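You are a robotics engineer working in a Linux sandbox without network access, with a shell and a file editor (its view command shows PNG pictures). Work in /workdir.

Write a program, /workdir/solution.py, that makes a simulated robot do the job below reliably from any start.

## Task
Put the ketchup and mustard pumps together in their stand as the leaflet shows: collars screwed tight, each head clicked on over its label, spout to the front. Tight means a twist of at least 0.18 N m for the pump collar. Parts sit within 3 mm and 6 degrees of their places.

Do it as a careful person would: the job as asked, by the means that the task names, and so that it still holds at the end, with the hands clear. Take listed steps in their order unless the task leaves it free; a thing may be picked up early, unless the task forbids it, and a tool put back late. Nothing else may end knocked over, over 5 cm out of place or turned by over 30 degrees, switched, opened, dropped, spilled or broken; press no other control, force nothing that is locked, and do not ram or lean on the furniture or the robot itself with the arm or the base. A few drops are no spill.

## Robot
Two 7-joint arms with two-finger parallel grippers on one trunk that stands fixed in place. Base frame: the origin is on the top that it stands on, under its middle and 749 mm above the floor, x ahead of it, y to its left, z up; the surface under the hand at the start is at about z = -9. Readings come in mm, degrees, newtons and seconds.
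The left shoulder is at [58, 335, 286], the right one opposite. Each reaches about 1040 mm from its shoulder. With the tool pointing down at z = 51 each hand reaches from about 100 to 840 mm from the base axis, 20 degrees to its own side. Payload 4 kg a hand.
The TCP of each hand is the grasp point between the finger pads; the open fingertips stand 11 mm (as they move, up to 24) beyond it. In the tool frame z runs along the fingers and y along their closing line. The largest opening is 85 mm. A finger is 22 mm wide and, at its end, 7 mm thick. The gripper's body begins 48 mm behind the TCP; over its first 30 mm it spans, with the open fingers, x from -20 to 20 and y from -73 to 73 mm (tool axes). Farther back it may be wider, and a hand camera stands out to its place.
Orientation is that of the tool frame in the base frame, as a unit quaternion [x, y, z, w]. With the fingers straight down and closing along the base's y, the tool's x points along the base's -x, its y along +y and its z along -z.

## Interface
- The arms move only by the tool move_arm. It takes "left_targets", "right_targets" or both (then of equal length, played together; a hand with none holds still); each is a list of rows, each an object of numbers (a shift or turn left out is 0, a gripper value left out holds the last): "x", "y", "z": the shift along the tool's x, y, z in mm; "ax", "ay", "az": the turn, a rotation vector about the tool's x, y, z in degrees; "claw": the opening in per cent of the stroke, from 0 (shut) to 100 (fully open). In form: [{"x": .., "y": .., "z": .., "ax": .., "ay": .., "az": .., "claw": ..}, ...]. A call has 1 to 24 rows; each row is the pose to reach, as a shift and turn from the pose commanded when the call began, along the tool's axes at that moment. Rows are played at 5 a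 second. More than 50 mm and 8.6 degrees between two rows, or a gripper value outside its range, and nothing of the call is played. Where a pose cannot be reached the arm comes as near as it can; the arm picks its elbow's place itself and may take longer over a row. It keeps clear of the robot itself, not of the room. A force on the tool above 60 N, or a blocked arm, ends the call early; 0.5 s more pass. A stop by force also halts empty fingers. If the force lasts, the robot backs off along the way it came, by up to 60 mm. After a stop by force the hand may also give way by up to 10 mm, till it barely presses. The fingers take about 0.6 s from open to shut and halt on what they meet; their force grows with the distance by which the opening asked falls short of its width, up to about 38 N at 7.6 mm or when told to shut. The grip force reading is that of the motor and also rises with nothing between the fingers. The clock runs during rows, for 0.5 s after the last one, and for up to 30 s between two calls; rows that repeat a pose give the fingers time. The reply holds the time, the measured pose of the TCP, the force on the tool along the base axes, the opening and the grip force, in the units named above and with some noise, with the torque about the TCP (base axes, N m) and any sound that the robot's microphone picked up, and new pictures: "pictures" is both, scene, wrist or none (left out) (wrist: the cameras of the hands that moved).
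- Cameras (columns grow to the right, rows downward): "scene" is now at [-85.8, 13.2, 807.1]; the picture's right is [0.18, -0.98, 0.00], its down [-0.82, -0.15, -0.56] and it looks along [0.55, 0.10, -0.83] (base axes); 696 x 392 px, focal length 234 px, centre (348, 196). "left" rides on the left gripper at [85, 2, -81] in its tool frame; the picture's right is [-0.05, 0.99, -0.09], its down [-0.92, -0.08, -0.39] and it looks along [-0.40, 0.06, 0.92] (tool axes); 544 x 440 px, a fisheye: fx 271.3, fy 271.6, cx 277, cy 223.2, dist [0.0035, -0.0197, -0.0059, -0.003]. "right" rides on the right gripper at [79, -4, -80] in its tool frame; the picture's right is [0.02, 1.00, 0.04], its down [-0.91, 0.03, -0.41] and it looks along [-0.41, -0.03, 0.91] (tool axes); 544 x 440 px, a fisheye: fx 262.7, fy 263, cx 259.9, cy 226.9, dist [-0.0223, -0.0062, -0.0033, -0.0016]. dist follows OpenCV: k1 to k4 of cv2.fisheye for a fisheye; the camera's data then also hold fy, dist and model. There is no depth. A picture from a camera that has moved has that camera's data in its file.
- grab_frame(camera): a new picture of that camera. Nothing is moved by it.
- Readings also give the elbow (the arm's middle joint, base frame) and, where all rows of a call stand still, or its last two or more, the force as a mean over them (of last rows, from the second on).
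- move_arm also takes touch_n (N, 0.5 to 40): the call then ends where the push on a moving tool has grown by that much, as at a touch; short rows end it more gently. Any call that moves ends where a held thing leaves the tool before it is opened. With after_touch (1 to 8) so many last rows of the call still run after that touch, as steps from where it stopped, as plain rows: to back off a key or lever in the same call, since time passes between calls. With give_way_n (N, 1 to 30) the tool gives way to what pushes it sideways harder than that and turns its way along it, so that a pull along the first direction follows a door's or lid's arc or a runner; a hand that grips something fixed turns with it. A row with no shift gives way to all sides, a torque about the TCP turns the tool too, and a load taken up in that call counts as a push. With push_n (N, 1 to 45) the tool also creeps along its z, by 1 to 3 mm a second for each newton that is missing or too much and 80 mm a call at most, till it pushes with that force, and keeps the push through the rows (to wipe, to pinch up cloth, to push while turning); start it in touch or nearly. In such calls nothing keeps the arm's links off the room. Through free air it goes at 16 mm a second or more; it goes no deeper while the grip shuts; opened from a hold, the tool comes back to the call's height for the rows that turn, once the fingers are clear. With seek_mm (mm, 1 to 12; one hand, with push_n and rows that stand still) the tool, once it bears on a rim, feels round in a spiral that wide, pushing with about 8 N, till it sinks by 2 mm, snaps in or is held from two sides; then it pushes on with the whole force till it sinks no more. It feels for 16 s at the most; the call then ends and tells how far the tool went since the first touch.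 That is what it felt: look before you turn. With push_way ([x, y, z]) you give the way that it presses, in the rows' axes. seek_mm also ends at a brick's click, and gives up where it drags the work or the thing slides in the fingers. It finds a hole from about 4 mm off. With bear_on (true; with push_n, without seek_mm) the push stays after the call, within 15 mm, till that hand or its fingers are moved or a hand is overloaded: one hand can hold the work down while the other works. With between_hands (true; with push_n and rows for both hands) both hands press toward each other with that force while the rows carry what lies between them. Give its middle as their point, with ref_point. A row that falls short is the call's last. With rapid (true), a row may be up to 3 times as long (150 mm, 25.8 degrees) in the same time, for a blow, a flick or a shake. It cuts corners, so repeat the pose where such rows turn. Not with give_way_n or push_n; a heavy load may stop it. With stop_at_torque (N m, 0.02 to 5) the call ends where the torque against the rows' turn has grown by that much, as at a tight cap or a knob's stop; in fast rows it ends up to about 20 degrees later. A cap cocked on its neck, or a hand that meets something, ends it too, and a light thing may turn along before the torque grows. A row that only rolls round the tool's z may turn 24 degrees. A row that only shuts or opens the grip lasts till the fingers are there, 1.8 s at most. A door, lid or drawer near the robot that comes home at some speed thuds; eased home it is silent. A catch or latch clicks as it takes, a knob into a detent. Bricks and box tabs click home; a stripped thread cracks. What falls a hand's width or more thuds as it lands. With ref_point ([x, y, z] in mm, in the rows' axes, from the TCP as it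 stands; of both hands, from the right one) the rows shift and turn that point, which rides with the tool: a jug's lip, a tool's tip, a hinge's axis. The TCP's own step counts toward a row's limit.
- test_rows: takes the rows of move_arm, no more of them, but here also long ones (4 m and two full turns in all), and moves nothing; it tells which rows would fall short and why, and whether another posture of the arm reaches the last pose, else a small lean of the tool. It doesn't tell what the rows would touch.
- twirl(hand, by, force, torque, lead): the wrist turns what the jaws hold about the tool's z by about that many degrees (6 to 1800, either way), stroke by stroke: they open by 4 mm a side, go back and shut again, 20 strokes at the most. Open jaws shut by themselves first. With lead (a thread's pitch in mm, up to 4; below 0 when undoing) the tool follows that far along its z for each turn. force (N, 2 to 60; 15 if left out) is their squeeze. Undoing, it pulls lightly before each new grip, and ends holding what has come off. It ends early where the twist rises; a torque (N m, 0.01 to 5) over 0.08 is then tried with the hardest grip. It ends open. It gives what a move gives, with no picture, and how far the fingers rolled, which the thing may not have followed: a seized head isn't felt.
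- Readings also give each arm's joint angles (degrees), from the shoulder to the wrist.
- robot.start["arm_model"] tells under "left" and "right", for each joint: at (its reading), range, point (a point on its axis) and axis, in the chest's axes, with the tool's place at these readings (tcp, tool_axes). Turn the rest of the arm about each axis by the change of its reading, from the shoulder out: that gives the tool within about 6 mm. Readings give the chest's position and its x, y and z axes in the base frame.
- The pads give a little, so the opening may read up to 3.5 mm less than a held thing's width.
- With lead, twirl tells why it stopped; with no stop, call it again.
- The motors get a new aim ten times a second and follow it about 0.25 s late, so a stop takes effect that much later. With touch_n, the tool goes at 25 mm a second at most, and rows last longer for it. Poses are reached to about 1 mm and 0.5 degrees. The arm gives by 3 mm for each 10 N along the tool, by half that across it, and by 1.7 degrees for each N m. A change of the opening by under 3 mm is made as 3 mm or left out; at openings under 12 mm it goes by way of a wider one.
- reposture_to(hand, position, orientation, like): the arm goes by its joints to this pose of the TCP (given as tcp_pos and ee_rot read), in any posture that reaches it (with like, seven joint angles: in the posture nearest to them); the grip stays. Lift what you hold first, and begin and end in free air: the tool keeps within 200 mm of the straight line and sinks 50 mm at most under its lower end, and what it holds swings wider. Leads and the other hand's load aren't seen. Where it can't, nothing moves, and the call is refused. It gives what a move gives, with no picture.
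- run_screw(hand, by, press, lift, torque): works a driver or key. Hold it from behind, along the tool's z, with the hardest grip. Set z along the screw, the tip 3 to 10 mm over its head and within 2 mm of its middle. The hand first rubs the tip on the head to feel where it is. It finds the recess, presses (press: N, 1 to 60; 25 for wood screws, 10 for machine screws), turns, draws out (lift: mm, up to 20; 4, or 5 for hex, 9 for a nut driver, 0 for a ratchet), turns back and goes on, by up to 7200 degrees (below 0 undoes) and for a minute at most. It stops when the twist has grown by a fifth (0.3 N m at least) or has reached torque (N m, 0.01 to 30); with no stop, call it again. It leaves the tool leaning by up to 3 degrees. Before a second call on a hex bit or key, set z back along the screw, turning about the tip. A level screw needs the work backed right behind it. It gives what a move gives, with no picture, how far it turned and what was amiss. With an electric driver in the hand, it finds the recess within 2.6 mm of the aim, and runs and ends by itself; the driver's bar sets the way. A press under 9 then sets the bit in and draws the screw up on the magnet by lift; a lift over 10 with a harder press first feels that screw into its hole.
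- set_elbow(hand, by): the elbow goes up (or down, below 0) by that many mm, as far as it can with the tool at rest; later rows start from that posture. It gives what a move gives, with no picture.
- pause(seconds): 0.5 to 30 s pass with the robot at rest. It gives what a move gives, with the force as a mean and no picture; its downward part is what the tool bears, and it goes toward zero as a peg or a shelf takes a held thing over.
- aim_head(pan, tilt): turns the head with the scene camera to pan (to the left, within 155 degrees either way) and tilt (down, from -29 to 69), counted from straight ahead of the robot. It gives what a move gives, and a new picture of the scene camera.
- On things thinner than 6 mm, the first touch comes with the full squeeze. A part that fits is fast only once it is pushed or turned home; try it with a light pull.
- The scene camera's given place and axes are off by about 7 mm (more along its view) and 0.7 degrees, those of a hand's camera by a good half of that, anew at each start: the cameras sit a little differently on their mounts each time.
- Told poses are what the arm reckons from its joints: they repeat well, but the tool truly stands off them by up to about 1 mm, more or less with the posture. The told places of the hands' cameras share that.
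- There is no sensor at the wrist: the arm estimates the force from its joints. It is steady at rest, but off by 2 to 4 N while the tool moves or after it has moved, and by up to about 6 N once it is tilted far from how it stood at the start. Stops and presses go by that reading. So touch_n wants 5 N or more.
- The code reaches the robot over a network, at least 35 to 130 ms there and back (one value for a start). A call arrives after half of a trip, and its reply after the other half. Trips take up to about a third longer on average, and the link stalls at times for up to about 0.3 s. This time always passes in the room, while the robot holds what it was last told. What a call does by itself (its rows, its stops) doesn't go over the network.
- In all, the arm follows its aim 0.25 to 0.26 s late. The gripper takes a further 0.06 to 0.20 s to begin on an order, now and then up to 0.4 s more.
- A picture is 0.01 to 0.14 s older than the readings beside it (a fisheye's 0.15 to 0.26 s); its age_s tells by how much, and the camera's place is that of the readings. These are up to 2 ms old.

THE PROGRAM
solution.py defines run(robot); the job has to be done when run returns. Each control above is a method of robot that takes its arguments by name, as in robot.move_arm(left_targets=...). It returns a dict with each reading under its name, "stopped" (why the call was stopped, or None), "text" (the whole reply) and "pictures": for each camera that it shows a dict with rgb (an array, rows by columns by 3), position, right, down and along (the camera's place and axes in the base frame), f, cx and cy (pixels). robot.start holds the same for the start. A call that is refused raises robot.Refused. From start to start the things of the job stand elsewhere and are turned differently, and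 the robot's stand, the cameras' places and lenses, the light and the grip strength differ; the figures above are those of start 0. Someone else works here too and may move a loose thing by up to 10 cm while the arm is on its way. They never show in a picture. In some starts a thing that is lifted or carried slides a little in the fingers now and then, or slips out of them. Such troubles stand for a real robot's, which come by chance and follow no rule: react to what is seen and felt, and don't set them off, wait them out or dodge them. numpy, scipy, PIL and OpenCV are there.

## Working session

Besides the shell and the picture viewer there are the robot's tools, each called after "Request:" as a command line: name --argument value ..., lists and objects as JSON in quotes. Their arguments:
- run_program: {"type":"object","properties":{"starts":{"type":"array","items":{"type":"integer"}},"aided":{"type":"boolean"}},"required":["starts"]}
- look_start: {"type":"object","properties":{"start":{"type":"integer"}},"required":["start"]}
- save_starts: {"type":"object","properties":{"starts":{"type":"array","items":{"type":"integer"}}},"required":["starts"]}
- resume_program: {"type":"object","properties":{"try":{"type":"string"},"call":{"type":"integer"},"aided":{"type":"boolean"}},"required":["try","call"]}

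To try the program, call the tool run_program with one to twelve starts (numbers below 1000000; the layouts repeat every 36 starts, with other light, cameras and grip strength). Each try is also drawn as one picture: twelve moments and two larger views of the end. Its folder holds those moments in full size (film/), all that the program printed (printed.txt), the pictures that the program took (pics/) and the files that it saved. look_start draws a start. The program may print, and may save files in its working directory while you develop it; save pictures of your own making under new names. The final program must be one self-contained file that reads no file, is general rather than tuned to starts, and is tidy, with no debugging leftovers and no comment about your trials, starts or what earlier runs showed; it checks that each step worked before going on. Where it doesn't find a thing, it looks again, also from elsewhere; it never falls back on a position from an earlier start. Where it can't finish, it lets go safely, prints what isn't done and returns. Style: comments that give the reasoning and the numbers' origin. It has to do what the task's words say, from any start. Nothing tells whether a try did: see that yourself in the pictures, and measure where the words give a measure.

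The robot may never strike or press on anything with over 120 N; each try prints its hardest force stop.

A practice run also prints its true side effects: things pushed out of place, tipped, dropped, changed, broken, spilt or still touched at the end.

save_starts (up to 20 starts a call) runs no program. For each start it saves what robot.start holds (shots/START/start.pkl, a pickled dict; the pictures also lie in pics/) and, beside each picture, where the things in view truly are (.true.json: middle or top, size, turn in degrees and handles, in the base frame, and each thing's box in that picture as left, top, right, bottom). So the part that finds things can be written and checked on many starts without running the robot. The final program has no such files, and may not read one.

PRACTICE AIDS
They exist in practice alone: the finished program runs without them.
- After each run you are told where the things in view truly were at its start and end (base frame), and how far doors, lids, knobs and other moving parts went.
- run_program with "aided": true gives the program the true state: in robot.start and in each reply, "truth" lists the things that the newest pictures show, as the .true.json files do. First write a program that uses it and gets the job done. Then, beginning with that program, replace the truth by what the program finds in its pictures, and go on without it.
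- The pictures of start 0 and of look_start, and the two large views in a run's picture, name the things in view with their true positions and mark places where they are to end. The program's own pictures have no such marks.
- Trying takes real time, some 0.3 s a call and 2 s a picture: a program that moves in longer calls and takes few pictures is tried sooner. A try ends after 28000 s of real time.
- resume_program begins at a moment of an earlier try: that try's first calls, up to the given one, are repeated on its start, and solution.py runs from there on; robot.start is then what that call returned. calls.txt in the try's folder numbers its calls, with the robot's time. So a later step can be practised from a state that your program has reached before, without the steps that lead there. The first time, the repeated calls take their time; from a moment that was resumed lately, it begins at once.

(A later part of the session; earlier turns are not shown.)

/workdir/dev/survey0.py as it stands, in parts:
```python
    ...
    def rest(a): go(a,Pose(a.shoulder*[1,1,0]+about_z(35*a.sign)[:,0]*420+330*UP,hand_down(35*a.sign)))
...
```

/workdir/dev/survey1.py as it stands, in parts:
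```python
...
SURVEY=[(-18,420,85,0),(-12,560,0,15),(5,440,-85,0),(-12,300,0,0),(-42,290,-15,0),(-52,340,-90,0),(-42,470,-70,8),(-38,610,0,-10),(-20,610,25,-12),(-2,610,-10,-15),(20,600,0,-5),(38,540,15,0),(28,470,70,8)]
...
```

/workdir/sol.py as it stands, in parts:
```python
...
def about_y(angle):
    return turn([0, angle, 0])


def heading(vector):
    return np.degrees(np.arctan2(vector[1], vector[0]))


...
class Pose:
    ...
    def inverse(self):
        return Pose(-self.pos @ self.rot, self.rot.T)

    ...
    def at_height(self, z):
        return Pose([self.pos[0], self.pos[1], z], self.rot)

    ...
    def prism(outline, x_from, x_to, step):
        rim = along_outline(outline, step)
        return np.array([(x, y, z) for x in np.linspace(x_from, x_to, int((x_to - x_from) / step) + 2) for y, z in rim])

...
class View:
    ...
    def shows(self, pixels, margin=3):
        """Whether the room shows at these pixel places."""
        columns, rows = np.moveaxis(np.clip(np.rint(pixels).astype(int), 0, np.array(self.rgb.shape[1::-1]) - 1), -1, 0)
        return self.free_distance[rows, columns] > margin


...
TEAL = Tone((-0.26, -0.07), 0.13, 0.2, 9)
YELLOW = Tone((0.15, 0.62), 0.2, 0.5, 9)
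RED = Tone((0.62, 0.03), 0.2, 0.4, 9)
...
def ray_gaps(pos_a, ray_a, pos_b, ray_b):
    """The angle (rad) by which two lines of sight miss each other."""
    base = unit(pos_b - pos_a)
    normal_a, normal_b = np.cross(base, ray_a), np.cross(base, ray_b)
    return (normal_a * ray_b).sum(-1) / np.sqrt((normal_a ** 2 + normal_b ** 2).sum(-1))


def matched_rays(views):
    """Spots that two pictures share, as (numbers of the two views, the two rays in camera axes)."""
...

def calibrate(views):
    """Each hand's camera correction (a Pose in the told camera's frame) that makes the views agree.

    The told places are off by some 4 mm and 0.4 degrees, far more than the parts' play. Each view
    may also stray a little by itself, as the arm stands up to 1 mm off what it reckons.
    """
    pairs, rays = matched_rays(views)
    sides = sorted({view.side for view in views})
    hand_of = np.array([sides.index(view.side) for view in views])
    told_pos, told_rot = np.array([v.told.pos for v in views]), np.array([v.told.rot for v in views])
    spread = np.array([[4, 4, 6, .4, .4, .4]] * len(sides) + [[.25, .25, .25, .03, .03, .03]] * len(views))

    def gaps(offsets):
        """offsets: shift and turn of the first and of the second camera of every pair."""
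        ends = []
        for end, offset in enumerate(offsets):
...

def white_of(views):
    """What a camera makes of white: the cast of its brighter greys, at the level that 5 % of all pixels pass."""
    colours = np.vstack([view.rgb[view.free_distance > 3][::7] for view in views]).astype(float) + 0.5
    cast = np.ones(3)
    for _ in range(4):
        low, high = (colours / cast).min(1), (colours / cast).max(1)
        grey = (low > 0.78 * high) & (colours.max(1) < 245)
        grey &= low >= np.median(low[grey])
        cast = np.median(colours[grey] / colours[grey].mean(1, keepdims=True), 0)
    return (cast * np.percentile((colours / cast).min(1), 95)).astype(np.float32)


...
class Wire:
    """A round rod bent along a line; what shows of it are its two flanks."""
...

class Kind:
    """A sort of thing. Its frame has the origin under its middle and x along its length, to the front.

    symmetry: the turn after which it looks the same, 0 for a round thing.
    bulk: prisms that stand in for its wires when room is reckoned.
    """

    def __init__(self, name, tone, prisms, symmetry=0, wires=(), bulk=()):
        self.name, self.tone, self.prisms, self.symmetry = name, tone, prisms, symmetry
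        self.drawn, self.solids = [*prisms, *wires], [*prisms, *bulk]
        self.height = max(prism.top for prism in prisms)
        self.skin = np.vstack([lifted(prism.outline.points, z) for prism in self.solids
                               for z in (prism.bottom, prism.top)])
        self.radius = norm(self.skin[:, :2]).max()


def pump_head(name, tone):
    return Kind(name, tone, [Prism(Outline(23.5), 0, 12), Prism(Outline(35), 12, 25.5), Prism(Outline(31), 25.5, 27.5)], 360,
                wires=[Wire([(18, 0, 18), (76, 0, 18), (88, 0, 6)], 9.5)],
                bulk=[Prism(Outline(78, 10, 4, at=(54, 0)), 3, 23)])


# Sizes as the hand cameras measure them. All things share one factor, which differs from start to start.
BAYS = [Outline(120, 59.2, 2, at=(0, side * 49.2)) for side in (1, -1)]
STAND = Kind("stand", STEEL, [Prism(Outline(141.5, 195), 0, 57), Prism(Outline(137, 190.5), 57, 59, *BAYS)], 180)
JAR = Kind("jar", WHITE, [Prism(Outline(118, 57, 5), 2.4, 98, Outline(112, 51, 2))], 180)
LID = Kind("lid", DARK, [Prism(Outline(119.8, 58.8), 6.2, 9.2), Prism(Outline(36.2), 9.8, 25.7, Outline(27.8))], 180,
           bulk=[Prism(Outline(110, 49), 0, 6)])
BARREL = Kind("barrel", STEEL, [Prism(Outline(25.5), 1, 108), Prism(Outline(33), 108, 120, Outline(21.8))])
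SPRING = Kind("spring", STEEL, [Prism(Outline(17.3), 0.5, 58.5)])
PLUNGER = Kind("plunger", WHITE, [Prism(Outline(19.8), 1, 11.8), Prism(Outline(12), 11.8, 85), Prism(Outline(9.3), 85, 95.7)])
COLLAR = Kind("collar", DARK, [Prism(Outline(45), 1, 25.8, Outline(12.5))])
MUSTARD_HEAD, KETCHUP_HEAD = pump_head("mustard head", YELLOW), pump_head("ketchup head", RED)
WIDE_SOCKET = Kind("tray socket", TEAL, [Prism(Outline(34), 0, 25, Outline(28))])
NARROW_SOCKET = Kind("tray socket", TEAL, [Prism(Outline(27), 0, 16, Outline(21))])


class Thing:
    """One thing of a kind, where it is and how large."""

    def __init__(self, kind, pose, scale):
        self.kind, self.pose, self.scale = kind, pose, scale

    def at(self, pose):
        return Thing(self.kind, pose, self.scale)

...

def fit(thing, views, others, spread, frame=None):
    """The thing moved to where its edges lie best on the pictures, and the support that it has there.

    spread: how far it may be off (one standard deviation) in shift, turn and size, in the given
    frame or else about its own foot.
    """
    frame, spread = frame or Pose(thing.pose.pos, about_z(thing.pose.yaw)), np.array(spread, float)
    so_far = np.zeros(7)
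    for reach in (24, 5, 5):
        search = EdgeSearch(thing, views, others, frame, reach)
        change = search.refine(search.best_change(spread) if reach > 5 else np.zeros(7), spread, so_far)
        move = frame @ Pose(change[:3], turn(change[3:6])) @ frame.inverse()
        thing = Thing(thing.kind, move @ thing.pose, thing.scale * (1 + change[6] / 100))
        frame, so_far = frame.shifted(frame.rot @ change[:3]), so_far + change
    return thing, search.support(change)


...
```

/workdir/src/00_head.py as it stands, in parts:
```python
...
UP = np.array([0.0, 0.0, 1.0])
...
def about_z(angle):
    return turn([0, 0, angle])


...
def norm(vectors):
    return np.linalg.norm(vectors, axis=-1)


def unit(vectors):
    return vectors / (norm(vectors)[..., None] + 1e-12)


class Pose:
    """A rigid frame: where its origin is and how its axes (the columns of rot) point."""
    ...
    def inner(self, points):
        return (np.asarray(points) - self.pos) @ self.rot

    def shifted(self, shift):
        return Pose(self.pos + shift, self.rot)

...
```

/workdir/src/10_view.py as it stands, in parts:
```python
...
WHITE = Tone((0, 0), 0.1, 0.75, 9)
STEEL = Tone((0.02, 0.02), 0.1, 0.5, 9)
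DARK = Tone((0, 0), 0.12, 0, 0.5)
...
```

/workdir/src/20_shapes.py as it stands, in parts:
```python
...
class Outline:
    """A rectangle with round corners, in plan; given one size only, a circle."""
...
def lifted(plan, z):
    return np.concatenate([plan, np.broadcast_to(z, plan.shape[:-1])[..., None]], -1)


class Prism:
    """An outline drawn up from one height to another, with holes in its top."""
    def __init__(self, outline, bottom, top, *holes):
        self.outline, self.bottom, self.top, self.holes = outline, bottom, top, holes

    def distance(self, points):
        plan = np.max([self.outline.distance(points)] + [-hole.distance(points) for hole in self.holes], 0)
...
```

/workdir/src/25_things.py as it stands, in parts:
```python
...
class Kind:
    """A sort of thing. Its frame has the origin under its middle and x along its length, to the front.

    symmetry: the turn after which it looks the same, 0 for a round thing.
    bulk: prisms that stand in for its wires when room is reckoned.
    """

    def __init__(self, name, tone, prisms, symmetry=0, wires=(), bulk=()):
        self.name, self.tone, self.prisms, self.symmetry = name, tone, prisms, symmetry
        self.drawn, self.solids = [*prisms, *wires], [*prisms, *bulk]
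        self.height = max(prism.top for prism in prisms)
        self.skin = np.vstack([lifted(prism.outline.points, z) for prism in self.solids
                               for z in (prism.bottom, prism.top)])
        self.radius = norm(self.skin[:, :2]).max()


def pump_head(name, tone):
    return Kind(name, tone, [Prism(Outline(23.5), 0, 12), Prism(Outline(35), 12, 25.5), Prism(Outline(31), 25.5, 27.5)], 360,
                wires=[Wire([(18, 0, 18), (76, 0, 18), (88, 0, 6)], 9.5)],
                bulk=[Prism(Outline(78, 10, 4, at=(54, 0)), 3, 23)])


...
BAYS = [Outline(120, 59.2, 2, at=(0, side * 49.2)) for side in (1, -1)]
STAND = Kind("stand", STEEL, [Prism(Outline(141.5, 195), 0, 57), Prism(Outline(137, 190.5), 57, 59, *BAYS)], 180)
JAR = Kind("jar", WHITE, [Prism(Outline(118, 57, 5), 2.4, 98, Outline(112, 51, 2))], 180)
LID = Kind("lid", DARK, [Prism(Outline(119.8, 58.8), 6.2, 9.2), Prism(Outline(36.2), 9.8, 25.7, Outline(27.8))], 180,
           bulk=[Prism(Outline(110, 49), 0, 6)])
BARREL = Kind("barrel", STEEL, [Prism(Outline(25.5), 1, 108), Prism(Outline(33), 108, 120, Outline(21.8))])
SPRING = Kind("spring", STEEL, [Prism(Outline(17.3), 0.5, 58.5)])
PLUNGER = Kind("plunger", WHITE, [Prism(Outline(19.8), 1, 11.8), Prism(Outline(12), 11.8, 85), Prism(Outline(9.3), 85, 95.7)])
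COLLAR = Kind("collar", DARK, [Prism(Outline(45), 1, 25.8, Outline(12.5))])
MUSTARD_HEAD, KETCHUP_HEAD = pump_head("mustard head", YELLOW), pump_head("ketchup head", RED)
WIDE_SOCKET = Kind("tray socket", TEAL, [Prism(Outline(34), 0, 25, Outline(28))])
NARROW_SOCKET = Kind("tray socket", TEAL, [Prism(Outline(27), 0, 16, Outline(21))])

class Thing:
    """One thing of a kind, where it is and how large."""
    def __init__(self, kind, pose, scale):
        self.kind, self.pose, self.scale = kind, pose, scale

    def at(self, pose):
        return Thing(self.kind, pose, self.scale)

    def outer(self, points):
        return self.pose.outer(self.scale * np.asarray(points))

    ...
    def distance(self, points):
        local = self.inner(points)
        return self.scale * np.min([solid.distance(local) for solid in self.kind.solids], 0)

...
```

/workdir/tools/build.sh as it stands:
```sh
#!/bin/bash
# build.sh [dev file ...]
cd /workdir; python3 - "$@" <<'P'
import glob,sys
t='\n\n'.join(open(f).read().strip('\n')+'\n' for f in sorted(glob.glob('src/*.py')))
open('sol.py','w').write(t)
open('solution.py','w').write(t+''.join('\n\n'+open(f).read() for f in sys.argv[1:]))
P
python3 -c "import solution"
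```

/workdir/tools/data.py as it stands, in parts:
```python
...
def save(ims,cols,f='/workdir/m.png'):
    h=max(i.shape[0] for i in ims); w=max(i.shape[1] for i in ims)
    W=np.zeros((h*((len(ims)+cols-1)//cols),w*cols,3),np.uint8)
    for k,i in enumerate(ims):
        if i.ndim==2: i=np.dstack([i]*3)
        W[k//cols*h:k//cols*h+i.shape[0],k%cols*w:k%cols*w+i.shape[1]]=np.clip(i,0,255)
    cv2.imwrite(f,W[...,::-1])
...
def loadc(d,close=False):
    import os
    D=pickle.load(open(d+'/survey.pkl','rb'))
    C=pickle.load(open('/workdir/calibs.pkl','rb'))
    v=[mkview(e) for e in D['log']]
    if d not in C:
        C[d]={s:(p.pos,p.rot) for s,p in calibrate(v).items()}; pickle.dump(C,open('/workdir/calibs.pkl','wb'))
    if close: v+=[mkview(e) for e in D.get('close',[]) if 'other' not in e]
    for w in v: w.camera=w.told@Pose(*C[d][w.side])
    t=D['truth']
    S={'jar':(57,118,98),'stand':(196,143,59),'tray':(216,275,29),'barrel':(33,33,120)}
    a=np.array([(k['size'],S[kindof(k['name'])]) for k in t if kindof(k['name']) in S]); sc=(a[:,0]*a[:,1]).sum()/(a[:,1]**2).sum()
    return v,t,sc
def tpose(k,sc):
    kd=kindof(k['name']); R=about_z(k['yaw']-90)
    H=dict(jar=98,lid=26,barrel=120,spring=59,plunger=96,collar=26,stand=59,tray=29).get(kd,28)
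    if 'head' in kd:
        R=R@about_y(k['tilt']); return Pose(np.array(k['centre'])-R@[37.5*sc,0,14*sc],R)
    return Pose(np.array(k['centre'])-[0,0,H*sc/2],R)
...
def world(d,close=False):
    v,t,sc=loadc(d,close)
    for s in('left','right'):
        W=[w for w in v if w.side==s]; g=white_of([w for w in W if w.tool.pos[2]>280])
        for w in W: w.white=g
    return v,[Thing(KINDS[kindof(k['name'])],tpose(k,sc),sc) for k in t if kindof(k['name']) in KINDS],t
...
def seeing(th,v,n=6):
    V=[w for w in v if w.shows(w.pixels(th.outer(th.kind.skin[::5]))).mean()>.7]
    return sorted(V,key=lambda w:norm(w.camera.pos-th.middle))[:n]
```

```bash
cd /workdir
cat > src/35_find.py <<'E'
# ---------------------------------------------------------------- finding things

def edge_field(picture):
    """Edge strength (0 to 1) times the cosine and the sine of twice the edge's angle, so that stray edges cancel."""
    rows, columns = (cv2.Sobel(picture, -1, *order, scale=1 / 8).reshape(*picture.shape[:2], -1) for order in ((0, 1), (1, 0)))
    rr, cc, rc = (np.einsum("ijk,ijk->ij", a, b) for a, b in ((rows, rows), (columns, columns), (rows, columns)))
    return np.stack([rr - cc, 2 * rc]) / (rr + cc + 0.035 ** 2)


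def unexplained(view, things):
    """The pixels of a view that show the room but none of the given things."""
    mask = (view.free_distance > 4).astype(np.uint8)
    for thing in things:
        for solid in thing.kind.solids:
            pixels = view.pixels(thing.outer(solid.rims))
            cv2.fillConvexPoly(mask, cv2.convexHull(np.rint(pixels).astype(np.int32)), 0)
    return cv2.erode(mask, np.ones((5, 5), np.uint8))


def merged_level(views, masks, grid, z, tone):
    """All views laid onto the level z. Only what truly is at that height agrees in tone and edges."""
    total, weight = np.zeros((3,) + grid.shape[:2], np.float32), np.full(grid.shape[:2], 0.15, np.float32)
    for view, mask in zip(views, masks):
        near = [np.flatnonzero(abs(line - middle) < 440) for line, middle in zip((grid[:, 0, 0], grid[0, :, 1]), view.camera.pos)]
        if min(map(len, near)) > 3:
            window = np.s_[near[0][0]:near[0][-1], near[1][0]:near[1][-1]]
            points = lifted(grid[window], z)
            pixels = view.pixels(points).astype(np.float32)
            colours = view.colours(pixels)
            steepness = unit(view.camera.pos - points)[..., 2] ** 3     # steep views are sharper and less hidden
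            share = cv2.remap(mask, pixels, None, cv2.INTER_NEAREST) * steepness.astype(np.float32)
            total[(..., *window)] += share * np.concatenate([tone(colours)[None], edge_field(colours)])
            weight[window] += share
    return total / weight


def section_kernels(thing, z, step):
    """What merged_level should show round a thing that stands at the origin: its tone within, not without, and its edges."""
    count = int((norm(thing.outer(thing.kind.skin)[:, :2]).max() + 8) / step)
    line = (np.arange(-count, count + 1, 0.5) - 0.25) * step
    inside = thing.distance(lifted(np.stack(np.meshgrid(line, line, indexing="ij"), -1), z)) < 0
    inside = cv2.resize(inside.astype(np.float32), None, fx=0.5, fy=0.5, interpolation=cv2.INTER_AREA)
    filled = ndimage.binary_fill_holes(inside > 0)
    band = ndimage.binary_dilation(filled, iterations=4) & ~ndimage.binary_dilation(filled)
    edges = edge_field(0.05 * inside)
    return np.concatenate([(inside / inside.sum() - band / band.sum())[None], edges / np.hypot(*edges).sum()]).astype(np.float32)


def likely_places(sample, views, known, low, high, count):
    """Copies of the sample, which stands at the origin, at the places and turns that the views speak for most."""
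    kind, step = sample.kind, 2.0 if sample.kind.radius < 50 else 3.0
    grid = np.stack(np.meshgrid(*(np.arange(a, b, step) for a, b in zip(low, high)), indexing="ij"), -1)
    masks = [unexplained(view, known) for view in views]
    heights = [sample.outer(UP * cut)[2] for cut in kind.cuts]
    levels = [merged_level(views, masks, grid, z, kind.tone) for z in heights]
    turned = [sample.at(Pose(rot=about_z(yaw)) @ sample.pose) for yaw in np.arange(0, kind.symmetry or 1, 6)]
    best, which = np.zeros(grid.shape[:2], np.float32), np.zeros(grid.shape[:2], int)
    for number, thing in enumerate(turned):
        tone, *edges = np.mean([[cv2.filter2D(field, -1, kernel) for field, kernel in zip(level, section_kernels(thing, z, step))]
                                for level, z in zip(levels, heights)], 0)
        score = np.maximum(tone + 0.15, 0) * (sum(edges) + 0.03)
        which[score > best] = number
        best = np.maximum(best, score)
    found = []
    likely_places.map = best.copy()  # DEBUG
    while len(found) < count and best.max() > 0:
        cell = np.unravel_index(best.argmax(), best.shape)
        thing = turned[which[cell]]
        found.append(thing.at(thing.pose.shifted(lifted(grid[cell], 0))))
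        found[-1].score = best[cell]  # DEBUG
        best[norm(grid - grid[cell]) < 8 + kind.radius / 2] = 0
    return found
E
python3 - <<'E'
p='src/20_shapes.py'; s=open(p).read()
s=s.replace("""self.holes = outline, bottom, top, holes
""","""self.holes = outline, bottom, top, holes
        self.rims = np.vstack([lifted(outline.points, z) for z in (bottom, top)])
""")
open(p,'w').write(s)
p='src/25_things.py'; s=open(p).read()
s=s.replace("""        self.skin = np.vstack([lifted(prism.outline.points, z) for prism in self.solids
                               for z in (prism.bottom, prism.top)])""","""        self.skin = np.vstack([solid.rims for solid in self.solids])""")
s=s.replace("def __init__(self, name, tone, prisms, symmetry=0","def __init__(self, name, tone, cuts, prisms, symmetry=0")
s=s.replace("self.name, self.tone, self.prisms, self.symmetry = name, tone, prisms, symmetry","self.name, self.tone, self.cuts, self.prisms, self.symmetry = name, tone, cuts, prisms, symmetry")
s=s.replace("    symmetry: the turn","    cuts: heights at which its cross-section is looked for.\n    symmetry: the turn")
for a,b in (('name, tone, [Prism','name, tone, [20], [Prism'),('"stand", STEEL,','"stand", STEEL, [58],'),('"jar", WHITE,','"jar", WHITE, [97],'),('"lid", DARK,','"lid", DARK, [8, 25],'),('"barrel", STEEL,','"barrel", STEEL, [119],'),
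 ('"spring", STEEL,','"spring", STEEL, [25, 40, 55],'),('"plunger", WHITE,','"plunger", WHITE, [35, 55, 75, 94],'),('"collar", DARK,','"collar", DARK, [25],'),('TEAL, [Prism(Outline(34','TEAL, [24], [Prism(Outline(34'),('TEAL, [Prism(Outline(27','TEAL, [15], [Prism(Outline(27')): s=s.replace(a,b)
open(p,'w').write(s)
E
tools/build.sh; cat > /tmp/a.py <<'E'
import sys; sys.path.insert(0,'/workdir/tools')
from data import *
from multiprocessing import Pool
cv2.setNumThreads(1)
def one(d):
    v,T,_=world(d); st=[t for t in T if t.kind is STAND][0]; known=[]; out=d[-2:]; t0=time.time()
    for k in (STAND,JAR,LID,COLLAR,BARREL,MUSTARD_HEAD,KETCHUP_HEAD,PLUNGER,SPRING):
        tr=[t for t in T if t.kind is k]
        c=likely_places(Thing(k,Pose([0,0,-5 if k is STAND else st.pose.pos[2]+(6 if 'head' in k.name else 2)]),.98 if k is STAND else st.scale),v,known,(0,-700),(950,800),6)
        ok=[min(norm(t.pose.pos[:2]-x.pose.pos[:2]) for t in tr)<8 for x in c]
        out+=' %s %s/%.0f'%(k.name[:3],','.join('%.0f'%(1000*x.score) for x,o in zip(c,ok) if o),1000*max([x.score for x,o in zip(c,ok) if not o]))+('' if all(ok[:len(tr)]) else '!!')
        known+=tr
    return out+' %.0fs'%(time.time()-t0)
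D=sorted(x[:-11] for x in glob.glob('runs/011*/survey.pkl'))
for d in D: loadc(d)
D+=['runs/009_start2','runs/009_start6','runs/010_start40','runs/010_start45','runs/010_start48','runs/010_start49','runs/010_start50']
with Pool(2) as p:
    for o in p.imap(one,D): print(o)
E
OMP_NUM_THREADS=1 python3 /tmp/a.py
```

```text
72 sta 502/149 jar 437,405/88 lid 422,397/156 col 487,440/51 bar 606,541/80 mus 638/174 ket 500/150 plu 222,147/76 spr 186,181/62 14s
75 sta 648/187 jar 403,327/98 lid 410,377/165 col 526,486/74 bar 547,522/82 mus 534/146 ket 558/158 plu 217,215/63 spr 200,95/87 13s
77 sta 344/121 jar 477,437/89 lid 366,363/174 col 390,354/58 bar 680,303/81 mus 648/196 ket 453/131 plu 157,156/75 spr 188,96/77 13s
79 sta 669/195 jar 499,447/109 lid 390,334/170 col 442,377/76 bar 671,653/148 mus 679/180 ket 403/116 plu 204,198/76 spr 218,81/86!! 13s
80 sta 652/188 jar 453,303/125 lid 472,466/142 col 473,403/82 bar 558,522/87 mus 517/132 ket 537/154 plu 218,157/59 spr 195,134/61 12s
82 sta 443/128 jar 384,336/95 lid 400,387/154 col 534,484/67 bar 574,532/80 mus 542/138 ket 499/114 plu 175,149/56 spr 148,125/55 13s
83 sta 655/192 jar 435,351/108 lid 425,371/159 col 476,457/64 bar 587,448/72 mus 281/148 ket 611/168 plu 199,183/55 spr 192,159/65 12s
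87 sta 564/169 jar 427,413/140 lid 405,394/147 col 569,483/63 bar 416,408/85 mus 452/126 ket 631/173 plu 176,123/54 spr 160,116/76 12s
88 sta 667/178 jar 403,364/118 lid 422,410/179 col 649,595/76 bar 458,302/79 mus 497/137 ket 541/156 plu 191,76/56 spr 197,197/63 11s
t2 sta 395/147 jar 536,440/112 lid 439,398/182 col 631,617/79 bar 404,292/81 mus 370/112 ket 664/187 plu 169,162/55 spr 252,157/55 10s
t6 sta 702/213 jar 460,437/148 lid 447,327/175 col 603,486/72 bar 634,632/75 mus 478/147 ket 582/160 plu 208,179/50 spr 192,187/58 10s
40 sta 626/206 jar 529,518/115 lid 376,355/202 col 558,525/76 bar 689,629/93 mus 646/189 ket 563/157 plu 205,175/42 spr 194,132/48 10s
45 sta 764/229 jar 525,479/110 lid 422,419/169 col 553,428/70 bar 716,521/70 mus 643/184 ket 465/116 plu 193,187/67 spr 227,212/47 10s
48 sta 352/138 jar 555,516/125 lid 403,390/209 col 648,613/82 bar 634,570/93 mus 705/193 ket 629/184 plu 218,206/73 spr 245,136/50 10s
49 sta 678/214 jar 507,491/126 lid 434,420/175 col 677,581/76 bar 590,561/79 mus 564/166 ket 550/152 plu 189,182/76 spr 224,218/52 10s
50 sta 540/183 jar 620,520/134 lid 429,424/185 col 550,549/98 bar 648,597/86 mus 624/178 ket 531/163 plu 278,209/60 spr 261,151/77 10s
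```

```bash
cd /workdir && cat > /tmp/a.py <<'E'
import sys; sys.path.insert(0,'/workdir/tools')
from data import *
from multiprocessing import Pool
cv2.setNumThreads(1)
def one(d):
    v,T,tt=world(d); st=[t for t in T if t.kind is STAND][0]; known=[]; out=d[-2:]; so=''
    for k in (STAND,JAR,LID,COLLAR,BARREL,MUSTARD_HEAD,KETCHUP_HEAD,PLUNGER,SPRING,WIDE_SOCKET,NARROW_SOCKET):
        tr=[t for t in T if t.kind is k]
        c=likely_places(Thing(k,Pose([0,0,-5 if k is STAND else st.pose.pos[2]+(6 if 'head' in k.name else 4 if 'sock' in k.name else 2)]),.98 if k is STAND else st.scale),v,known,(0,-700),(950,800),6)
        F=[fit(x,seeing(x,v) or v[:1],known,[2,2,4 if 'head' in k.name or k is STAND else 2,0,0,3*(k.symmetry>0),3*(k is STAND)]) for x in c]
        if tr:
          ok=[min(norm(t.pose.pos[:2]-x.pose.pos[:2]) for t in tr)<3 for x,_ in F]
          out+=' %s %s/%.0f'%(k.name[:3],','.join('%.0f'%(100*x[1]) for x,o in zip(F,ok) if o),100*max([x[1] for x,o in zip(F,ok) if not o]))
        else:
          trays=[tpose(t,st.scale) for t in tt if 'tray' in t['name']]
          for (f,s),x in list(zip(F,c))[:3 if k is WIDE_SOCKET else 6]:
            q=min((p.inner(f.pose.pos)/st.scale for p in trays),key=norm); so+=' %.0f|%.0f(%.0f,%.0f,%.0f)'%(100*x.score,100*s,q[0],abs(q[1]),q[2])
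          tr=[f for f,s in F[:2]]
        known+=tr
    return out,so
D=sorted(x[:-11] for x in glob.glob('runs/011*/survey.pkl'))
with Pool(2) as p: R=p.map(one,D)
for i in (0,1):
    for r in R: print(r[i])
ims=[]
for d in D[:6]+['runs/009_start2','runs/010_start45']:
    v,T,tt=world(d); pairs,rays=matched_rays(v)
    P=np.array([w.camera.pos for w in v])[pairs]; Rr=np.einsum('nkij,nkj->nki',np.array([w.camera.rot for w in v])[pairs],rays)
    n=np.cross(Rr[:,0],Rr[:,1]); t=(np.cross(P[:,1]-P[:,0],Rr[:,1])*n).sum(1)/(n*n).sum(1); X=P[:,0]+t[:,None]*Rr[:,0]
    ok=(abs(ray_gaps(P[:,0],Rr[:,0],P[:,1],Rr[:,1]))<.003)&(norm(n)>.1)&(X[:,2]>25)&(t>0)&(X[:,2]<300)
    im=np.full((300,400,3),255,np.uint8); px=lambda p:(int(170-p[1]*.3),int(280-p[0]*.3))
    for x in X[ok]: cv2.circle(im,px(x),1,(int(x[2]*.85),0,255-int(x[2]*.85)),-1)
    for k in tt:
        if 'leaflet' in k['name']:
            Rk=about_z(k['yaw']); cv2.polylines(im,[np.array([px(np.array(k['centre'])+Rk@[a*k['size'][0]/2,b*k['size'][1]/2,0]) for a,b in((1,1),(1,-1),(-1,-1),(-1,1))])],True,(0,150,0))
    ims.append(im)
save(ims,4)
E
OMP_NUM_THREADS=1 python3 /tmp/a.py
```

```text
72 sta 66/34 jar 73,63/27 lid 61,58/29 col 62,52/15 bar 48,46/17 mus 47/22 ket 43/15 plu 59,58/17 spr 46,39/26
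75 sta 64/33 jar 63,53/21 lid 58,58/25 col 58,57/15 bar 41,43/19 mus 44/21 ket 40/17 plu 54,55/19 spr 42,28/16
77 sta 58/30 jar 56,60/28 lid 46,49/23 col 54,50/14 bar 39,34/10 mus 45/14 ket 41/16 plu 49,47/19 spr 42,28/21
79 sta 59/29 jar 59,62/29 lid 58,52/23 col 60,54/12 bar 45,40/18 mus 55/17 ket 43/14 plu 60,52/17 spr 46,34/20
80 sta 63/31 jar 64,57/27 lid 65,56/26 col 55,53/16 bar 45,43/14 mus 39/20 ket 41/15 plu 52,51/11 spr 43,42/17
82 sta 61/30 jar 55,54/25 lid 60,53/25 col 57,56/14 bar 43,39/18 mus 38/14 ket 49/16 plu 49,50/19 spr 45,39/18
83 sta 63/31 jar 60,60/22 lid 60,55/30 col 55,56/15 bar 41,36/15 mus 50/20 ket 48/17 plu 52,59/19 spr 38,47/19
87 sta 60/30 jar 64,64/32 lid 58,61/27 col 58,55/14 bar 42,41/12 mus 51/21 ket 46/14 plu 53,54/12 spr 41,45/19
88 sta 56/27 jar 51,55/22 lid 57,64/28 col 61,61/14 bar 39,40/14 mus 48/23 ket 48/14 plu 45,48/16 spr 39,37/17
 17|70(39,64,4) 9|23(-121,90,1) 7|20(121,82,1) 15|66(39,1,2) 14|66(100,64,3) 13|22(121,92,-1) 12|61(100,65,3) 11|22(124,88,1) 8|26(-122,91,-2)
 18|66(39,64,3) 18|67(39,64,3) 10|28(106,64,1) 29|62(100,63,2) 17|64(100,64,2) 16|23(-122,89,1) 13|23(-122,94,-2) 12|20(118,90,2) 12|22(120,90,-1)
 16|56(38,65,5) 16|61(40,64,6) 15|34(-119,82,4) 16|54(41,1,4) 15|29(-121,89,4) 14|57(99,65,3) 14|25(-122,93,3) 13|30(-120,93,2) 12|54(101,64,5)
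 13|32(-120,82,5) 13|67(39,64,3) 10|40(41,4,1) 23|59(39,1,1) 20|49(40,1,1) 16|50(101,64,2) 13|26(-122,92,1) 12|21(124,89,2) 10|67(100,64,2)
 12|58(40,65,3) 12|63(40,64,4) 11|29(103,69,0) 22|58(101,64,3) 11|31(-121,91,-1) 11|59(101,65,2) 10|21(124,89,2) 9|19(122,89,1) 8|25(-120,90,1)
 11|56(41,65,4) 11|47(39,64,4) 7|24(-117,89,-1) 14|31(-119,93,-1) 11|48(100,64,3) 9|55(102,64,2) 8|20(-122,88,2) 8|16(124,88,4) 7|14(124,91,0)
 12|62(39,64,4) 9|57(41,64,3) 9|20(-118,10,5) 16|59(101,65,3) 15|22(-119,16,3) 12|54(41,0,2) 11|19(123,91,-1) 10|60(102,64,2) 9|22(-120,95,0)
 23|63(38,65,3) 19|67(38,64,2) 9|22(-124,81,5) 22|56(39,1,2) 15|58(99,65,1) 14|67(99,64,1) 12|57(39,0,2) 11|19(121,90,-0) 10|28(-125,87,4)
 19|56(40,64,3) 18|56(39,64,3) 7|26(38,5,2) 21|52(40,1,2) 18|52(40,0,1) 16|55(100,65,2) 15|55(101,64,2) 9|19(122,90,-0) 9|22(-124,88,-0)
```

View /workdir/m.png

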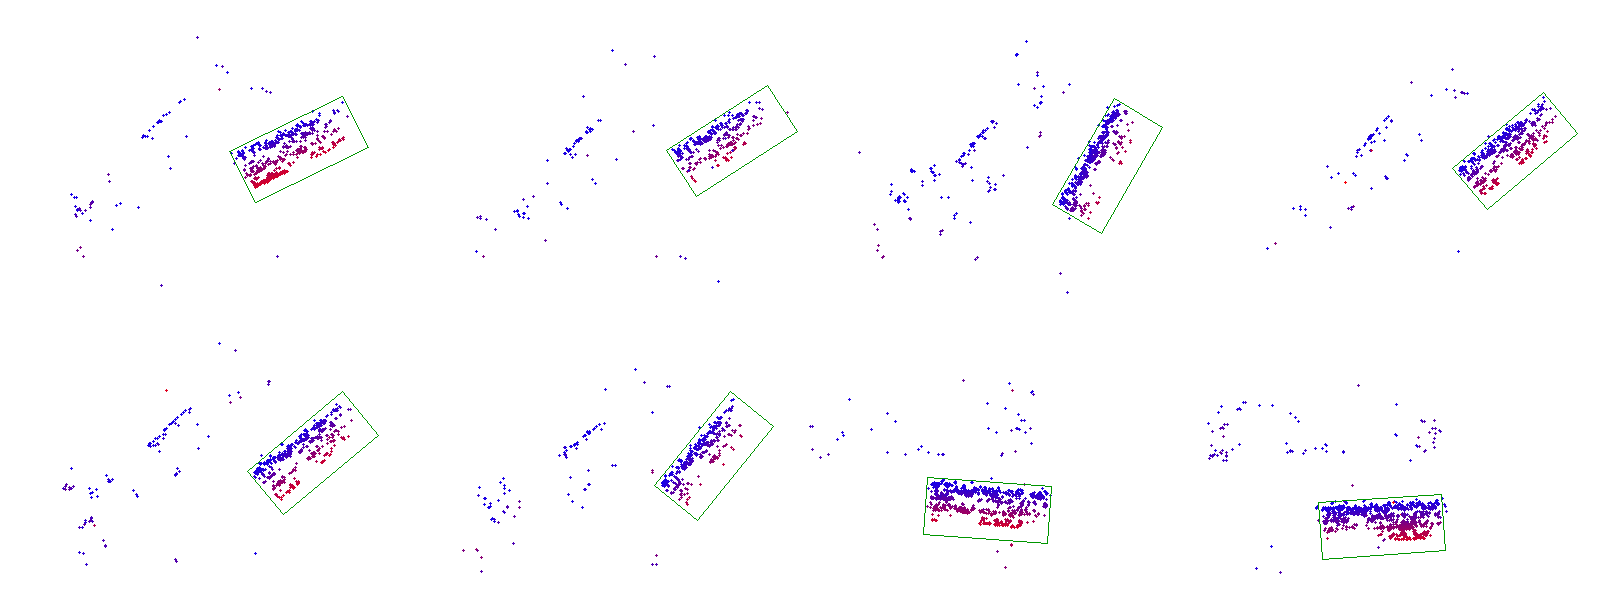

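```bash
cd /workdir
python3 - <<'E'
p='src/25_things.py'; s=open(p).read()
a=s.index("class Kind"); b=s.index("class Thing")
s=s[:a]+'''class Kind:
    """A sort of thing. Its frame has the origin under its axis and x along its length, to the front.

    distinct: the share of its edges that pictures usually show; mirroring steel shows fewest.
    cuts: the heights at which its cross-section is looked for.
    symmetry: the turn after which it looks the same, 0 for a round thing.
    bulk: prisms that take up room but are not drawn.
    """

    def __init__(self, name, prisms, tone=None, distinct=1, cuts=(), symmetry=0, wires=(), bulk=()):
        self.name, self.prisms, self.tone, self.distinct = name, prisms, tone, distinct
        self.cuts, self.symmetry = cuts, symmetry
        self.drawn, self.solids = [*prisms, *wires], [*prisms, *bulk]
        self.height = max(prism.top for prism in prisms)
        self.skin = np.vstack([solid.rims for solid in self.solids])
        self.radius = norm(self.skin[:, :2]).max()


def tube(width, bottom, top, *bore):
    return Prism(Outline(width), bottom, top, *map(Outline, bore))


def pump_head(name, tone):
    return Kind(name, [tube(23.5, 0, 12), tube(35, 12, 25.5), tube(31, 25.5, 27.5)], tone, 0.45, [20], 360,
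                wires=[Wire([(18, 0, 18), (76, 0, 18), (88, 0, 6)], 9.5)],
                bulk=[Prism(Outline(78, 10, 4, at=(54, 0)), 3, 23)])


# Sizes as the hand cameras measure them. One factor for all of them is measured at the stand and the jars.
BAYS = [Outline(120, 59.2, 2, at=(0, side * 49.2)) for side in (1, -1)]
STAND = Kind("stand", [Prism(Outline(141.5, 195), 0, 57), Prism(Outline(137, 190.5), 57, 59, *BAYS)],
             STEEL, 0.6, [58], 180)
JAR = Kind("jar", [Prism(Outline(118, 57, 5), 2.4, 98, Outline(112, 51, 2))], WHITE, 0.6, [97], 180)
LID = Kind("lid", [Prism(Outline(119.8, 58.8), 6.2, 9.2), tube(36.2, 9.8, 25.7, 27.8)], DARK, 0.55, [8, 25], 180,
           bulk=[Prism(Outline(110, 49), 0, 6)])
BARREL = Kind("barrel", [tube(25.5, 1, 108), tube(33, 108, 120, 21.8)], STEEL, 0.4, [119])
SPRING = Kind("spring", [tube(17.3, 0.5, 58.5)], STEEL, 0.4, [25, 40, 55])
PLUNGER = Kind("plunger", [tube(19.8, 1, 11.8), tube(12, 11.8, 85), tube(9.3, 85, 95.7)], WHITE, 0.5, [35, 55, 75, 94])
COLLAR = Kind("collar", [tube(45, 1, 25.8, 12.5)], DARK, 0.55, [25])
MUSTARD_HEAD, KETCHUP_HEAD = HEADS = pump_head("mustard head", YELLOW), pump_head("ketchup head", RED)
WIDE_SOCKET = Kind("tray socket", [tube(34, 0, 24.5, 28)], TEAL, 0.6, [24])
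NARROW_SOCKET = Kind("tray socket", [tube(27, 0, 14, 21)], TEAL, 0.6, [13.5])

# How many there are of each part, the most striking first: what is found no longer misleads the search for the rest.
PARTS = {JAR: 2, LID: 2, COLLAR: 2, BARREL: 2, MUSTARD_HEAD: 1, KETCHUP_HEAD: 1, PLUNGER: 2, SPRING: 2}


'''+s[b:]
open(p,'w').write(s)
p='src/30_fit.py'; s=open(p).read()
s=s.replace("return thing, search.support(change)","return thing, search.support(change) / thing.kind.distinct")
s=s.replace("and the support that it has there.\n","and its support there (about 1 if it is real).\n")
s=s.replace("def fit(thing, views, others, spread, frame=None):","def fit(thing, views, others, shift, angle=(0, 0, 0), size=0, frame=None):")
s=s.replace("""    spread: how far it may be off (one standard deviation) in shift, turn and size, in the given
    frame or else about its own foot.""","""    shift, angle and size (per cent) say how far it may be off, as one standard deviation, in the
    given frame or else about its own foot.""")
s=s.replace("""    frame, spread = frame or Pose(thing.pose.pos, about_z(thing.pose.yaw)), np.array(spread, float)
    so_far = np.zeros(7)""","""    frame = frame or Pose(thing.pose.pos, about_z(thing.pose.yaw))
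    spread, so_far = np.array([*shift, *angle, size], float), np.zeros(7)""")
open(p,'w').write(s)
p='src/15_calib.py'; s=open(p).read()
s=s.replace("def calibrate(views):","def calibrate(views, pairs, rays):").replace("    pairs, rays = matched_rays(views)\n","")
s=s.replace("def white_of(","""def crossings(views, pairs, rays):
    \"\"\"The points where matched lines of sight meet, to a pixel and at an angle of 6 degrees or more.\"\"\"
    eye_a, eye_b = np.array([view.camera.pos for view in views])[pairs.T]
    ray_a, ray_b = np.einsum("nkij,nkj->kni", np.array([view.camera.rot for view in views])[pairs], rays)
    normal = np.cross(ray_a, ray_b)
    distance = (np.cross(eye_b - eye_a, ray_b) * normal).sum(1) / (normal ** 2).sum(1)
    good = (abs(ray_gaps(eye_a, ray_a, eye_b, ray_b)) < 0.003) & (norm(normal) > 0.1) & (distance > 0)
    return (eye_a + distance[:, None] * ray_a)[good]


def white_of(""")
open(p,'w').write(s)
E
sed -i 's/calibrate(v).items()/calibrate(v,*matched_rays(v)).items()/' tools/data.py
cat > src/40_scene.py <<'E'
# ---------------------------------------------------------------- what is known about the table

CREDIBLE = 0.65     # support from which a thing counts as found; look-alikes stay under about 0.55


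class Scene:
    """The stand, the loose parts, the parts that are built in, and what else is in the way."""

    def __init__(self):
        self.stand = None
        self.pumps = {}     # for each kind of head: the parts built in over its label so far
        self.bays = {}      # for each kind of head: its bay's outline in the stand
        self.loose, self.sockets, self.leaflet = [], [], []

    @property
    def floor(self):
        return self.stand.pose.pos[2]

    @property
    def built(self):
        return [part for parts in self.pumps.values() for part in parts]

    def things(self, *but):
        everything = [self.stand, *self.built, *self.loose, *self.sockets, *self.leaflet]
        return [thing for thing in everything if thing and thing not in but]

    def missing(self, kind):
        return PARTS[kind] - sum(thing.kind is kind for thing in self.things())

    @staticmethod
    def views_of(thing, views):
        """The six nearest views that have most of the thing in the picture."""
        skin = thing.outer(thing.kind.skin[::3])
        showing = [view for view in views if view.shows(view.pixels(skin)).mean() > 0.7]
        return sorted(showing, key=lambda view: norm(view.camera.pos - thing.middle))[:6]

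    def credible(self, guesses, views, rise=2.0, size=0):
        """Those guesses that hold up in two views or more and stand in no other thing, fitted, the best first."""
        known, fits, found = self.things(), [], []
        for guess in guesses:
            showing = self.views_of(guess, views)
            if len(showing) >= 2:
                angle = (0, 1.5 * (guess.kind in HEADS), 3 * (guess.kind.symmetry > 0))
                fits.append(fit(guess, showing, known, (2, 2, rise), angle, size))
        note("credible", guesses and guesses[0].kind.name, [(t.pose.pos.round(), round(s, 2)) for t, s in fits if s > .5])  # DEBUG
        for thing, support in sorted(fits, key=lambda pair: -pair[1]):
            rivals = self.sockets if thing.kind.tone is TEAL else self.things(*self.sockets)
            if support > CREDIBLE and all(other.distance(thing.outer(thing.kind.skin)).min() > -2
                                          and norm(other.middle - thing.middle) > 15 for other in rivals + found):
                found.append(thing)
        return found

    def search(self, sample, views, count):
        eyes = np.array([view.camera.pos[:2] for view in views])
        return likely_places(sample, views, self.things(*self.sockets), eyes.min(0) - 250, eyes.max(0) + 250, count)

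    def find_stand(self, views):
        """The stand gives the table's height (to begin with, that of the robot's own foot) and the things' size."""
        for stand in self.credible(self.search(Thing(STAND, Pose(-5 * UP), 1), views, 4), views, rise=4, size=3):
            stand = fit(stand, self.views_of(stand, views), [], (1, 1, 2), (0, 0, 1), 1)[0]
            if self.read_labels(stand, views):
                return

    def read_labels(self, stand, views):
        """Takes the stand over, with x to its front, if one long face clearly has a yellow and a red label."""
        label = np.stack(np.meshgrid(71, np.linspace(-36, 36, 13), np.linspace(16, 44, 6)), -1)[:, 0]
        readings = []
        for half_turn, bays in itertools.product((0, 180), (BAYS, BAYS[::-1])):
            turned = stand.at(stand.pose @ Pose(rot=about_z(half_turn)))
            facing = [view for view in views if turned.inner(view.camera.pos)[0] > 130]
            matches = []
            for head, bay in zip(HEADS, bays):
                pixels = [view.pixels(turned.outer(label + lifted(bay.at, 0))) for view in facing]
                matches.append(max([0] + [(head.tone(view.colours(spots)) * view.shows(spots)).mean()
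                                          for view, spots in zip(facing, pixels)]))
            readings.append((np.prod(matches), turned, dict(zip(HEADS, bays))))
        second, best = sorted(readings, key=lambda reading: reading[0])[-2:]
        note("labels", [round(r[0], 3) for r in readings], stand.scale)  # DEBUG
        if best[0] > 2 * second[0] + 0.03:
            _, self.stand, self.bays = best
            self.pumps = {head: [] for head in HEADS}
        return self.stand is not None

    def find_leaflet(self, points):
        """The leaflet is the one large sloping face with print on it. It is kept as a flight of steps that holds it."""
        points = points[(points[:, 2] > self.floor + 25) & (points[:, 2] < self.floor + 280)]
        dice, face = np.random.default_rng(0), points[:0]
        for a, b, c in points[dice.integers(len(points), size=(300, 3))] if len(points) else []:
            normal = unit(np.cross(b - a, c - a))
            on_it = points[(abs((points - a) @ normal) < 3) & (norm(points - (a + b + c) / 3) < 260)]
            if 0.25 < abs(normal[2]) < 0.7 and len(on_it) > len(face):
                face = on_it
        if len(face) < 30:
            return
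        normal = np.linalg.svd(face - face.mean(0), full_matrices=False)[2][2]
        normal *= np.sign(normal[2])
        slope = norm(normal[:2]) / normal[2]
        frame = Pose(face.mean(0), about_z(heading(normal))).at_height(self.floor)
        left, right = np.percentile(frame.inner(face)[:, 1], [99, 1])
        foot = frame @ Pose([(face[:, 2].mean() - self.floor) / slope, (left + right) / 2, 0])
        # It is up to 420 wide, 195 deep and 270 tall, with 25 blank at each side; what wasn't seen may lie at either end.
        width = 420 + max(370 - (left - right), 0)
        steps = [Prism(Outline(200 - z / slope, width, at=(-95 - z / slope / 2, 0)), z, z + 30) for z in range(0, 270, 30)]
        self.leaflet = [Thing(Kind("leaflet", steps), foot, 1)]

    def find_parts(self, views):
        """Looks for every part that isn't accounted for. A tray's floor is 4 mm up, and its peg lifts a head 6 more."""
        for kind in filter(self.missing, PARTS):
            pose = Pose((self.floor + 6) * UP, about_y(3)) if kind in HEADS else Pose((self.floor + 2) * UP)
            guesses = self.search(Thing(kind, pose, self.stand.scale), views, 10 if kind.radius < 15 else 5)
            self.loose += self.credible(guesses, views, rise=4 if kind in HEADS else 2)[:self.missing(kind)]

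    def find_sockets(self, views):
        """The trays' sockets are in the way of the fingers. One with a part in it is hard to spot, so each part is tried."""
        for kind in (WIDE_SOCKET, NARROW_SOCKET):
            sample = Thing(kind, Pose((self.floor + 4) * UP), self.stand.scale)
            filled = [sample.at(Pose(part.pose.pos).at_height(self.floor + 4)) for part in self.loose if part.kind.radius < 20]
            self.sockets += self.credible(self.search(sample, views, 8) + filled, views, rise=1)

    def move_stand(self, pose):
        move = pose @ self.stand.pose.inverse()
        for thing in [self.stand, *self.built]:
            thing.pose = move @ thing.pose

    def support(self, thing, views):
        """How well a thing still shows where it was, or None if the views can't tell."""
        others = self.things(thing)
        clear = [view for view in self.views_of(thing, views)
                 if len(thing.edges(view.camera.pos, others)[0]) > 0.6 * len(thing.edges(view.camera.pos, [])[0])]
        return fit(thing, clear, others, (1, 1, 0.5), (0, 0, 0.5))[1] if clear else None
E
cat > tools/build.sh <<'E'
#!/bin/bash
# build.sh [dev file ...]   (no args or 'final': final build without DEBUG lines)
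cd /workdir; python3 - "$@" <<'P'
import glob,sys
t='\n\n'.join(open(f).read().strip('\n')+'\n' for f in sorted(glob.glob('src/*.py')))
open('sol.py','w').write(t+'\ndef note(*a): pass\ndef compare(*a): pass\n')
if sys.argv[1:]==['final']: open('solution.py','w').write(''.join(l for l in t.splitlines(True) if not l.rstrip().endswith('# DEBUG')))
elif sys.argv[1:]: open('solution.py','w').write(t+''.join('\n\n'+open(f).read() for f in sys.argv[1:]))
P
python3 -c "import sol,solution"
E
tools/build.sh; cat > /tmp/a.py <<'E'
import sys; sys.path.insert(0,'/workdir/tools')
from data import *
from multiprocessing import Pool
cv2.setNumThreads(1)
def one(d):
    v,T,tt=world(d); st=[t for t in T if t.kind is STAND][0]; L=[]; sol.note=lambda *a: L.append(a); t0=time.time()
    S=Scene(); S.find_stand(v); S.find_leaflet(crossings(v,*matched_rays(v))); S.find_parts(v); S.find_sockets(v)
    out=f"{d[-2:]} lab {np.array([a[1] for a in L if a[0]=='labels'][0])} ds {100*(S.stand.scale/st.scale-1):.1f} {S.stand.pose.pos-st.pose.pos} n {len(S.loose)} sock {len(S.sockets)}"
    E=np.array([min((p.pose.pos-t.pose.pos for t in T if t.kind is p.kind),key=norm) for p in S.loose]); out+=f" max {abs(E).max(0)} mz {E[:,2].mean():.1f}"
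    out+=' tilt '+str(np.array([p.pose.tilt-t.pose.tilt for p in S.loose for t in T if t.kind is p.kind and p.kind in HEADS]))
    k=[k for k in tt if 'leaflet' in k['name']][0]; Rk=about_z(k['yaw'])
    if S.leaflet: out+=' leaf '+str(S.leaflet[0].kind.prisms[0].outline.distance(S.leaflet[0].inner([np.array(k['centre'])+Rk@[a*k['size'][0]/2,b*k['size'][1]/2,0] for a,b in((1,0),(-1,0),(0,-1),(0,1))])).round())
    return out
D=sorted(x[:-11] for x in glob.glob('runs/011*/survey.pkl'))+['runs/009_start2','runs/009_start6','runs/010_start40','runs/010_start45','runs/010_start48','runs/010_start49','runs/010_start50']
with Pool(2) as p:
    for o in p.imap(one,D): print(o)
E
OMP_NUM_THREADS=1 python3 /tmp/a.py | tr -s ' '
```

```text
72 lab [0.7 0. 0.01 0.01] ds -0.1 [ 0.08 -0.51 0.53] n 14 sock 6 max [0.57 1.17 0.57] mz -0.1 tilt [0.33 0.2 ] leaf [-46. 5. -8. -0.]
75 lab [0.5 0. 0. 0. ] ds -0.5 [-0.5 0.01 1.06] n 14 sock 6 max [0.78 0.89 2.2 ] mz 0.5 tilt [-0.17 0.09] leaf [-85. -16. -8. -9.]
77 lab [0.68 0. 0.01 0.01] ds -0.3 [0.44 1.02 2.29] n 14 sock 6 max [157.97 810.88 4.58] mz 1.9 tilt [-0.36 1.43] leaf [-16. -3. -10. -3.]
79 lab [0.6 0. 0.01 0.01] ds -0.3 [-0.7 0.55 -0.27] n 14 sock 5 max [0.76 1.66 1.98] mz -0.8 tilt [-0.4 1.57] leaf [-36. -18. -7. -12.]
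80 lab [0.55 0. 0.01 0.01] ds -0.4 [ 1.09 -0.38 0.41] n 14 sock 5 max [1.19 1.22 1.14] mz 0.1 tilt [-0.68 0.86] leaf [-37. 1. -9. -3.]
82 lab [0.61 0. 0. 0. ] ds -0.3 [-0.07 0.2 0.53] n 14 sock 4 max [0.98 1.44 1.96] mz 0.4 tilt [-0.13 0.91] leaf [-43. -8. -8. -7.]
83 lab [0.63 0. 0.01 0.01] ds -0.2 [ 0.51 0.77 -0.08] n 14 sock 6 max [1.11 0.86 1.38] mz -0.6 tilt [0.5 0.49] leaf [-14. 9. -8. 0.]
87 lab [0.64 0. 0.01 0.01] ds -0.1 [-0.6 -0.98 -0.78] n 14 sock 6 max [1.26 1.49 3.29] mz -1.0 tilt [-1.62 1.13] leaf [-35. -21. -8. -10.]
88 lab [0.73 0. 0.01 0.01] ds -0.3 [-0.28 0.35 0.36] n 14 sock 6 max [0.88 1.75 1.42] mz -0.0 tilt [ 0. -0.06] leaf [-93. -23. -8. -11.]
t2 lab [0.55 0. 0. 0. ] ds -0.1 [-0.51 -0.03 -0.61] n 14 sock 6 max [0.62 1.06 1.87] mz -0.4 tilt [0.89 0.8 ] leaf [-6. -4. -9. -1.]
t6 lab [0.73 0. 0. 0. ] ds 0.2 [-1.57 -0.4 -0.53] n 14 sock 6 max [1.73 1.19 1.6 ] mz 0.2 tilt [0.76 0.2 ] leaf [-20. -18. -7. -11.]
40 lab [0.63 0. 0. 0. ] ds -0.1 [-0.13 -0.37 0.39] n 14 sock 4 max [1.5 1.3 1.87] mz -0.4 tilt [-0.12 -1.36] leaf [-17. -10. -8. -6.]
45 lab [0.62 0. 0. 0. ] ds 0.0 [-0.19 0.43 0.21] n 14 sock 6 max [1.28 0.72 2.16] mz -0.5 tilt [-0.43 -1.21] leaf [-3. -4. -7. -4.]
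48 lab [0.61 0. 0. 0. ] ds -0.0 [-0.72 0.06 -1.05] n 14 sock 6 max [1.31 1.56 3.74] mz -0.4 tilt [-0.92 0.51] leaf [-36. -20. -7. -11.]
49 lab [0.57 0. 0. 0. ] ds -0.2 [ 0.05 -0.72 0.44] n 14 sock 5 max [1.44 0.65 1.14] mz 0.2 tilt [0.4 0.63] leaf [-8. -2. -8. -4.]
50 lab [0.67 0. 0. 0. ] ds -0.3 [-0.5 -0.12 0.05] n 14 sock 6 max [0.93 1.24 1.41] mz -0.0 tilt [0.2 0.07] leaf [ 1. -2. -8. -0.]
```

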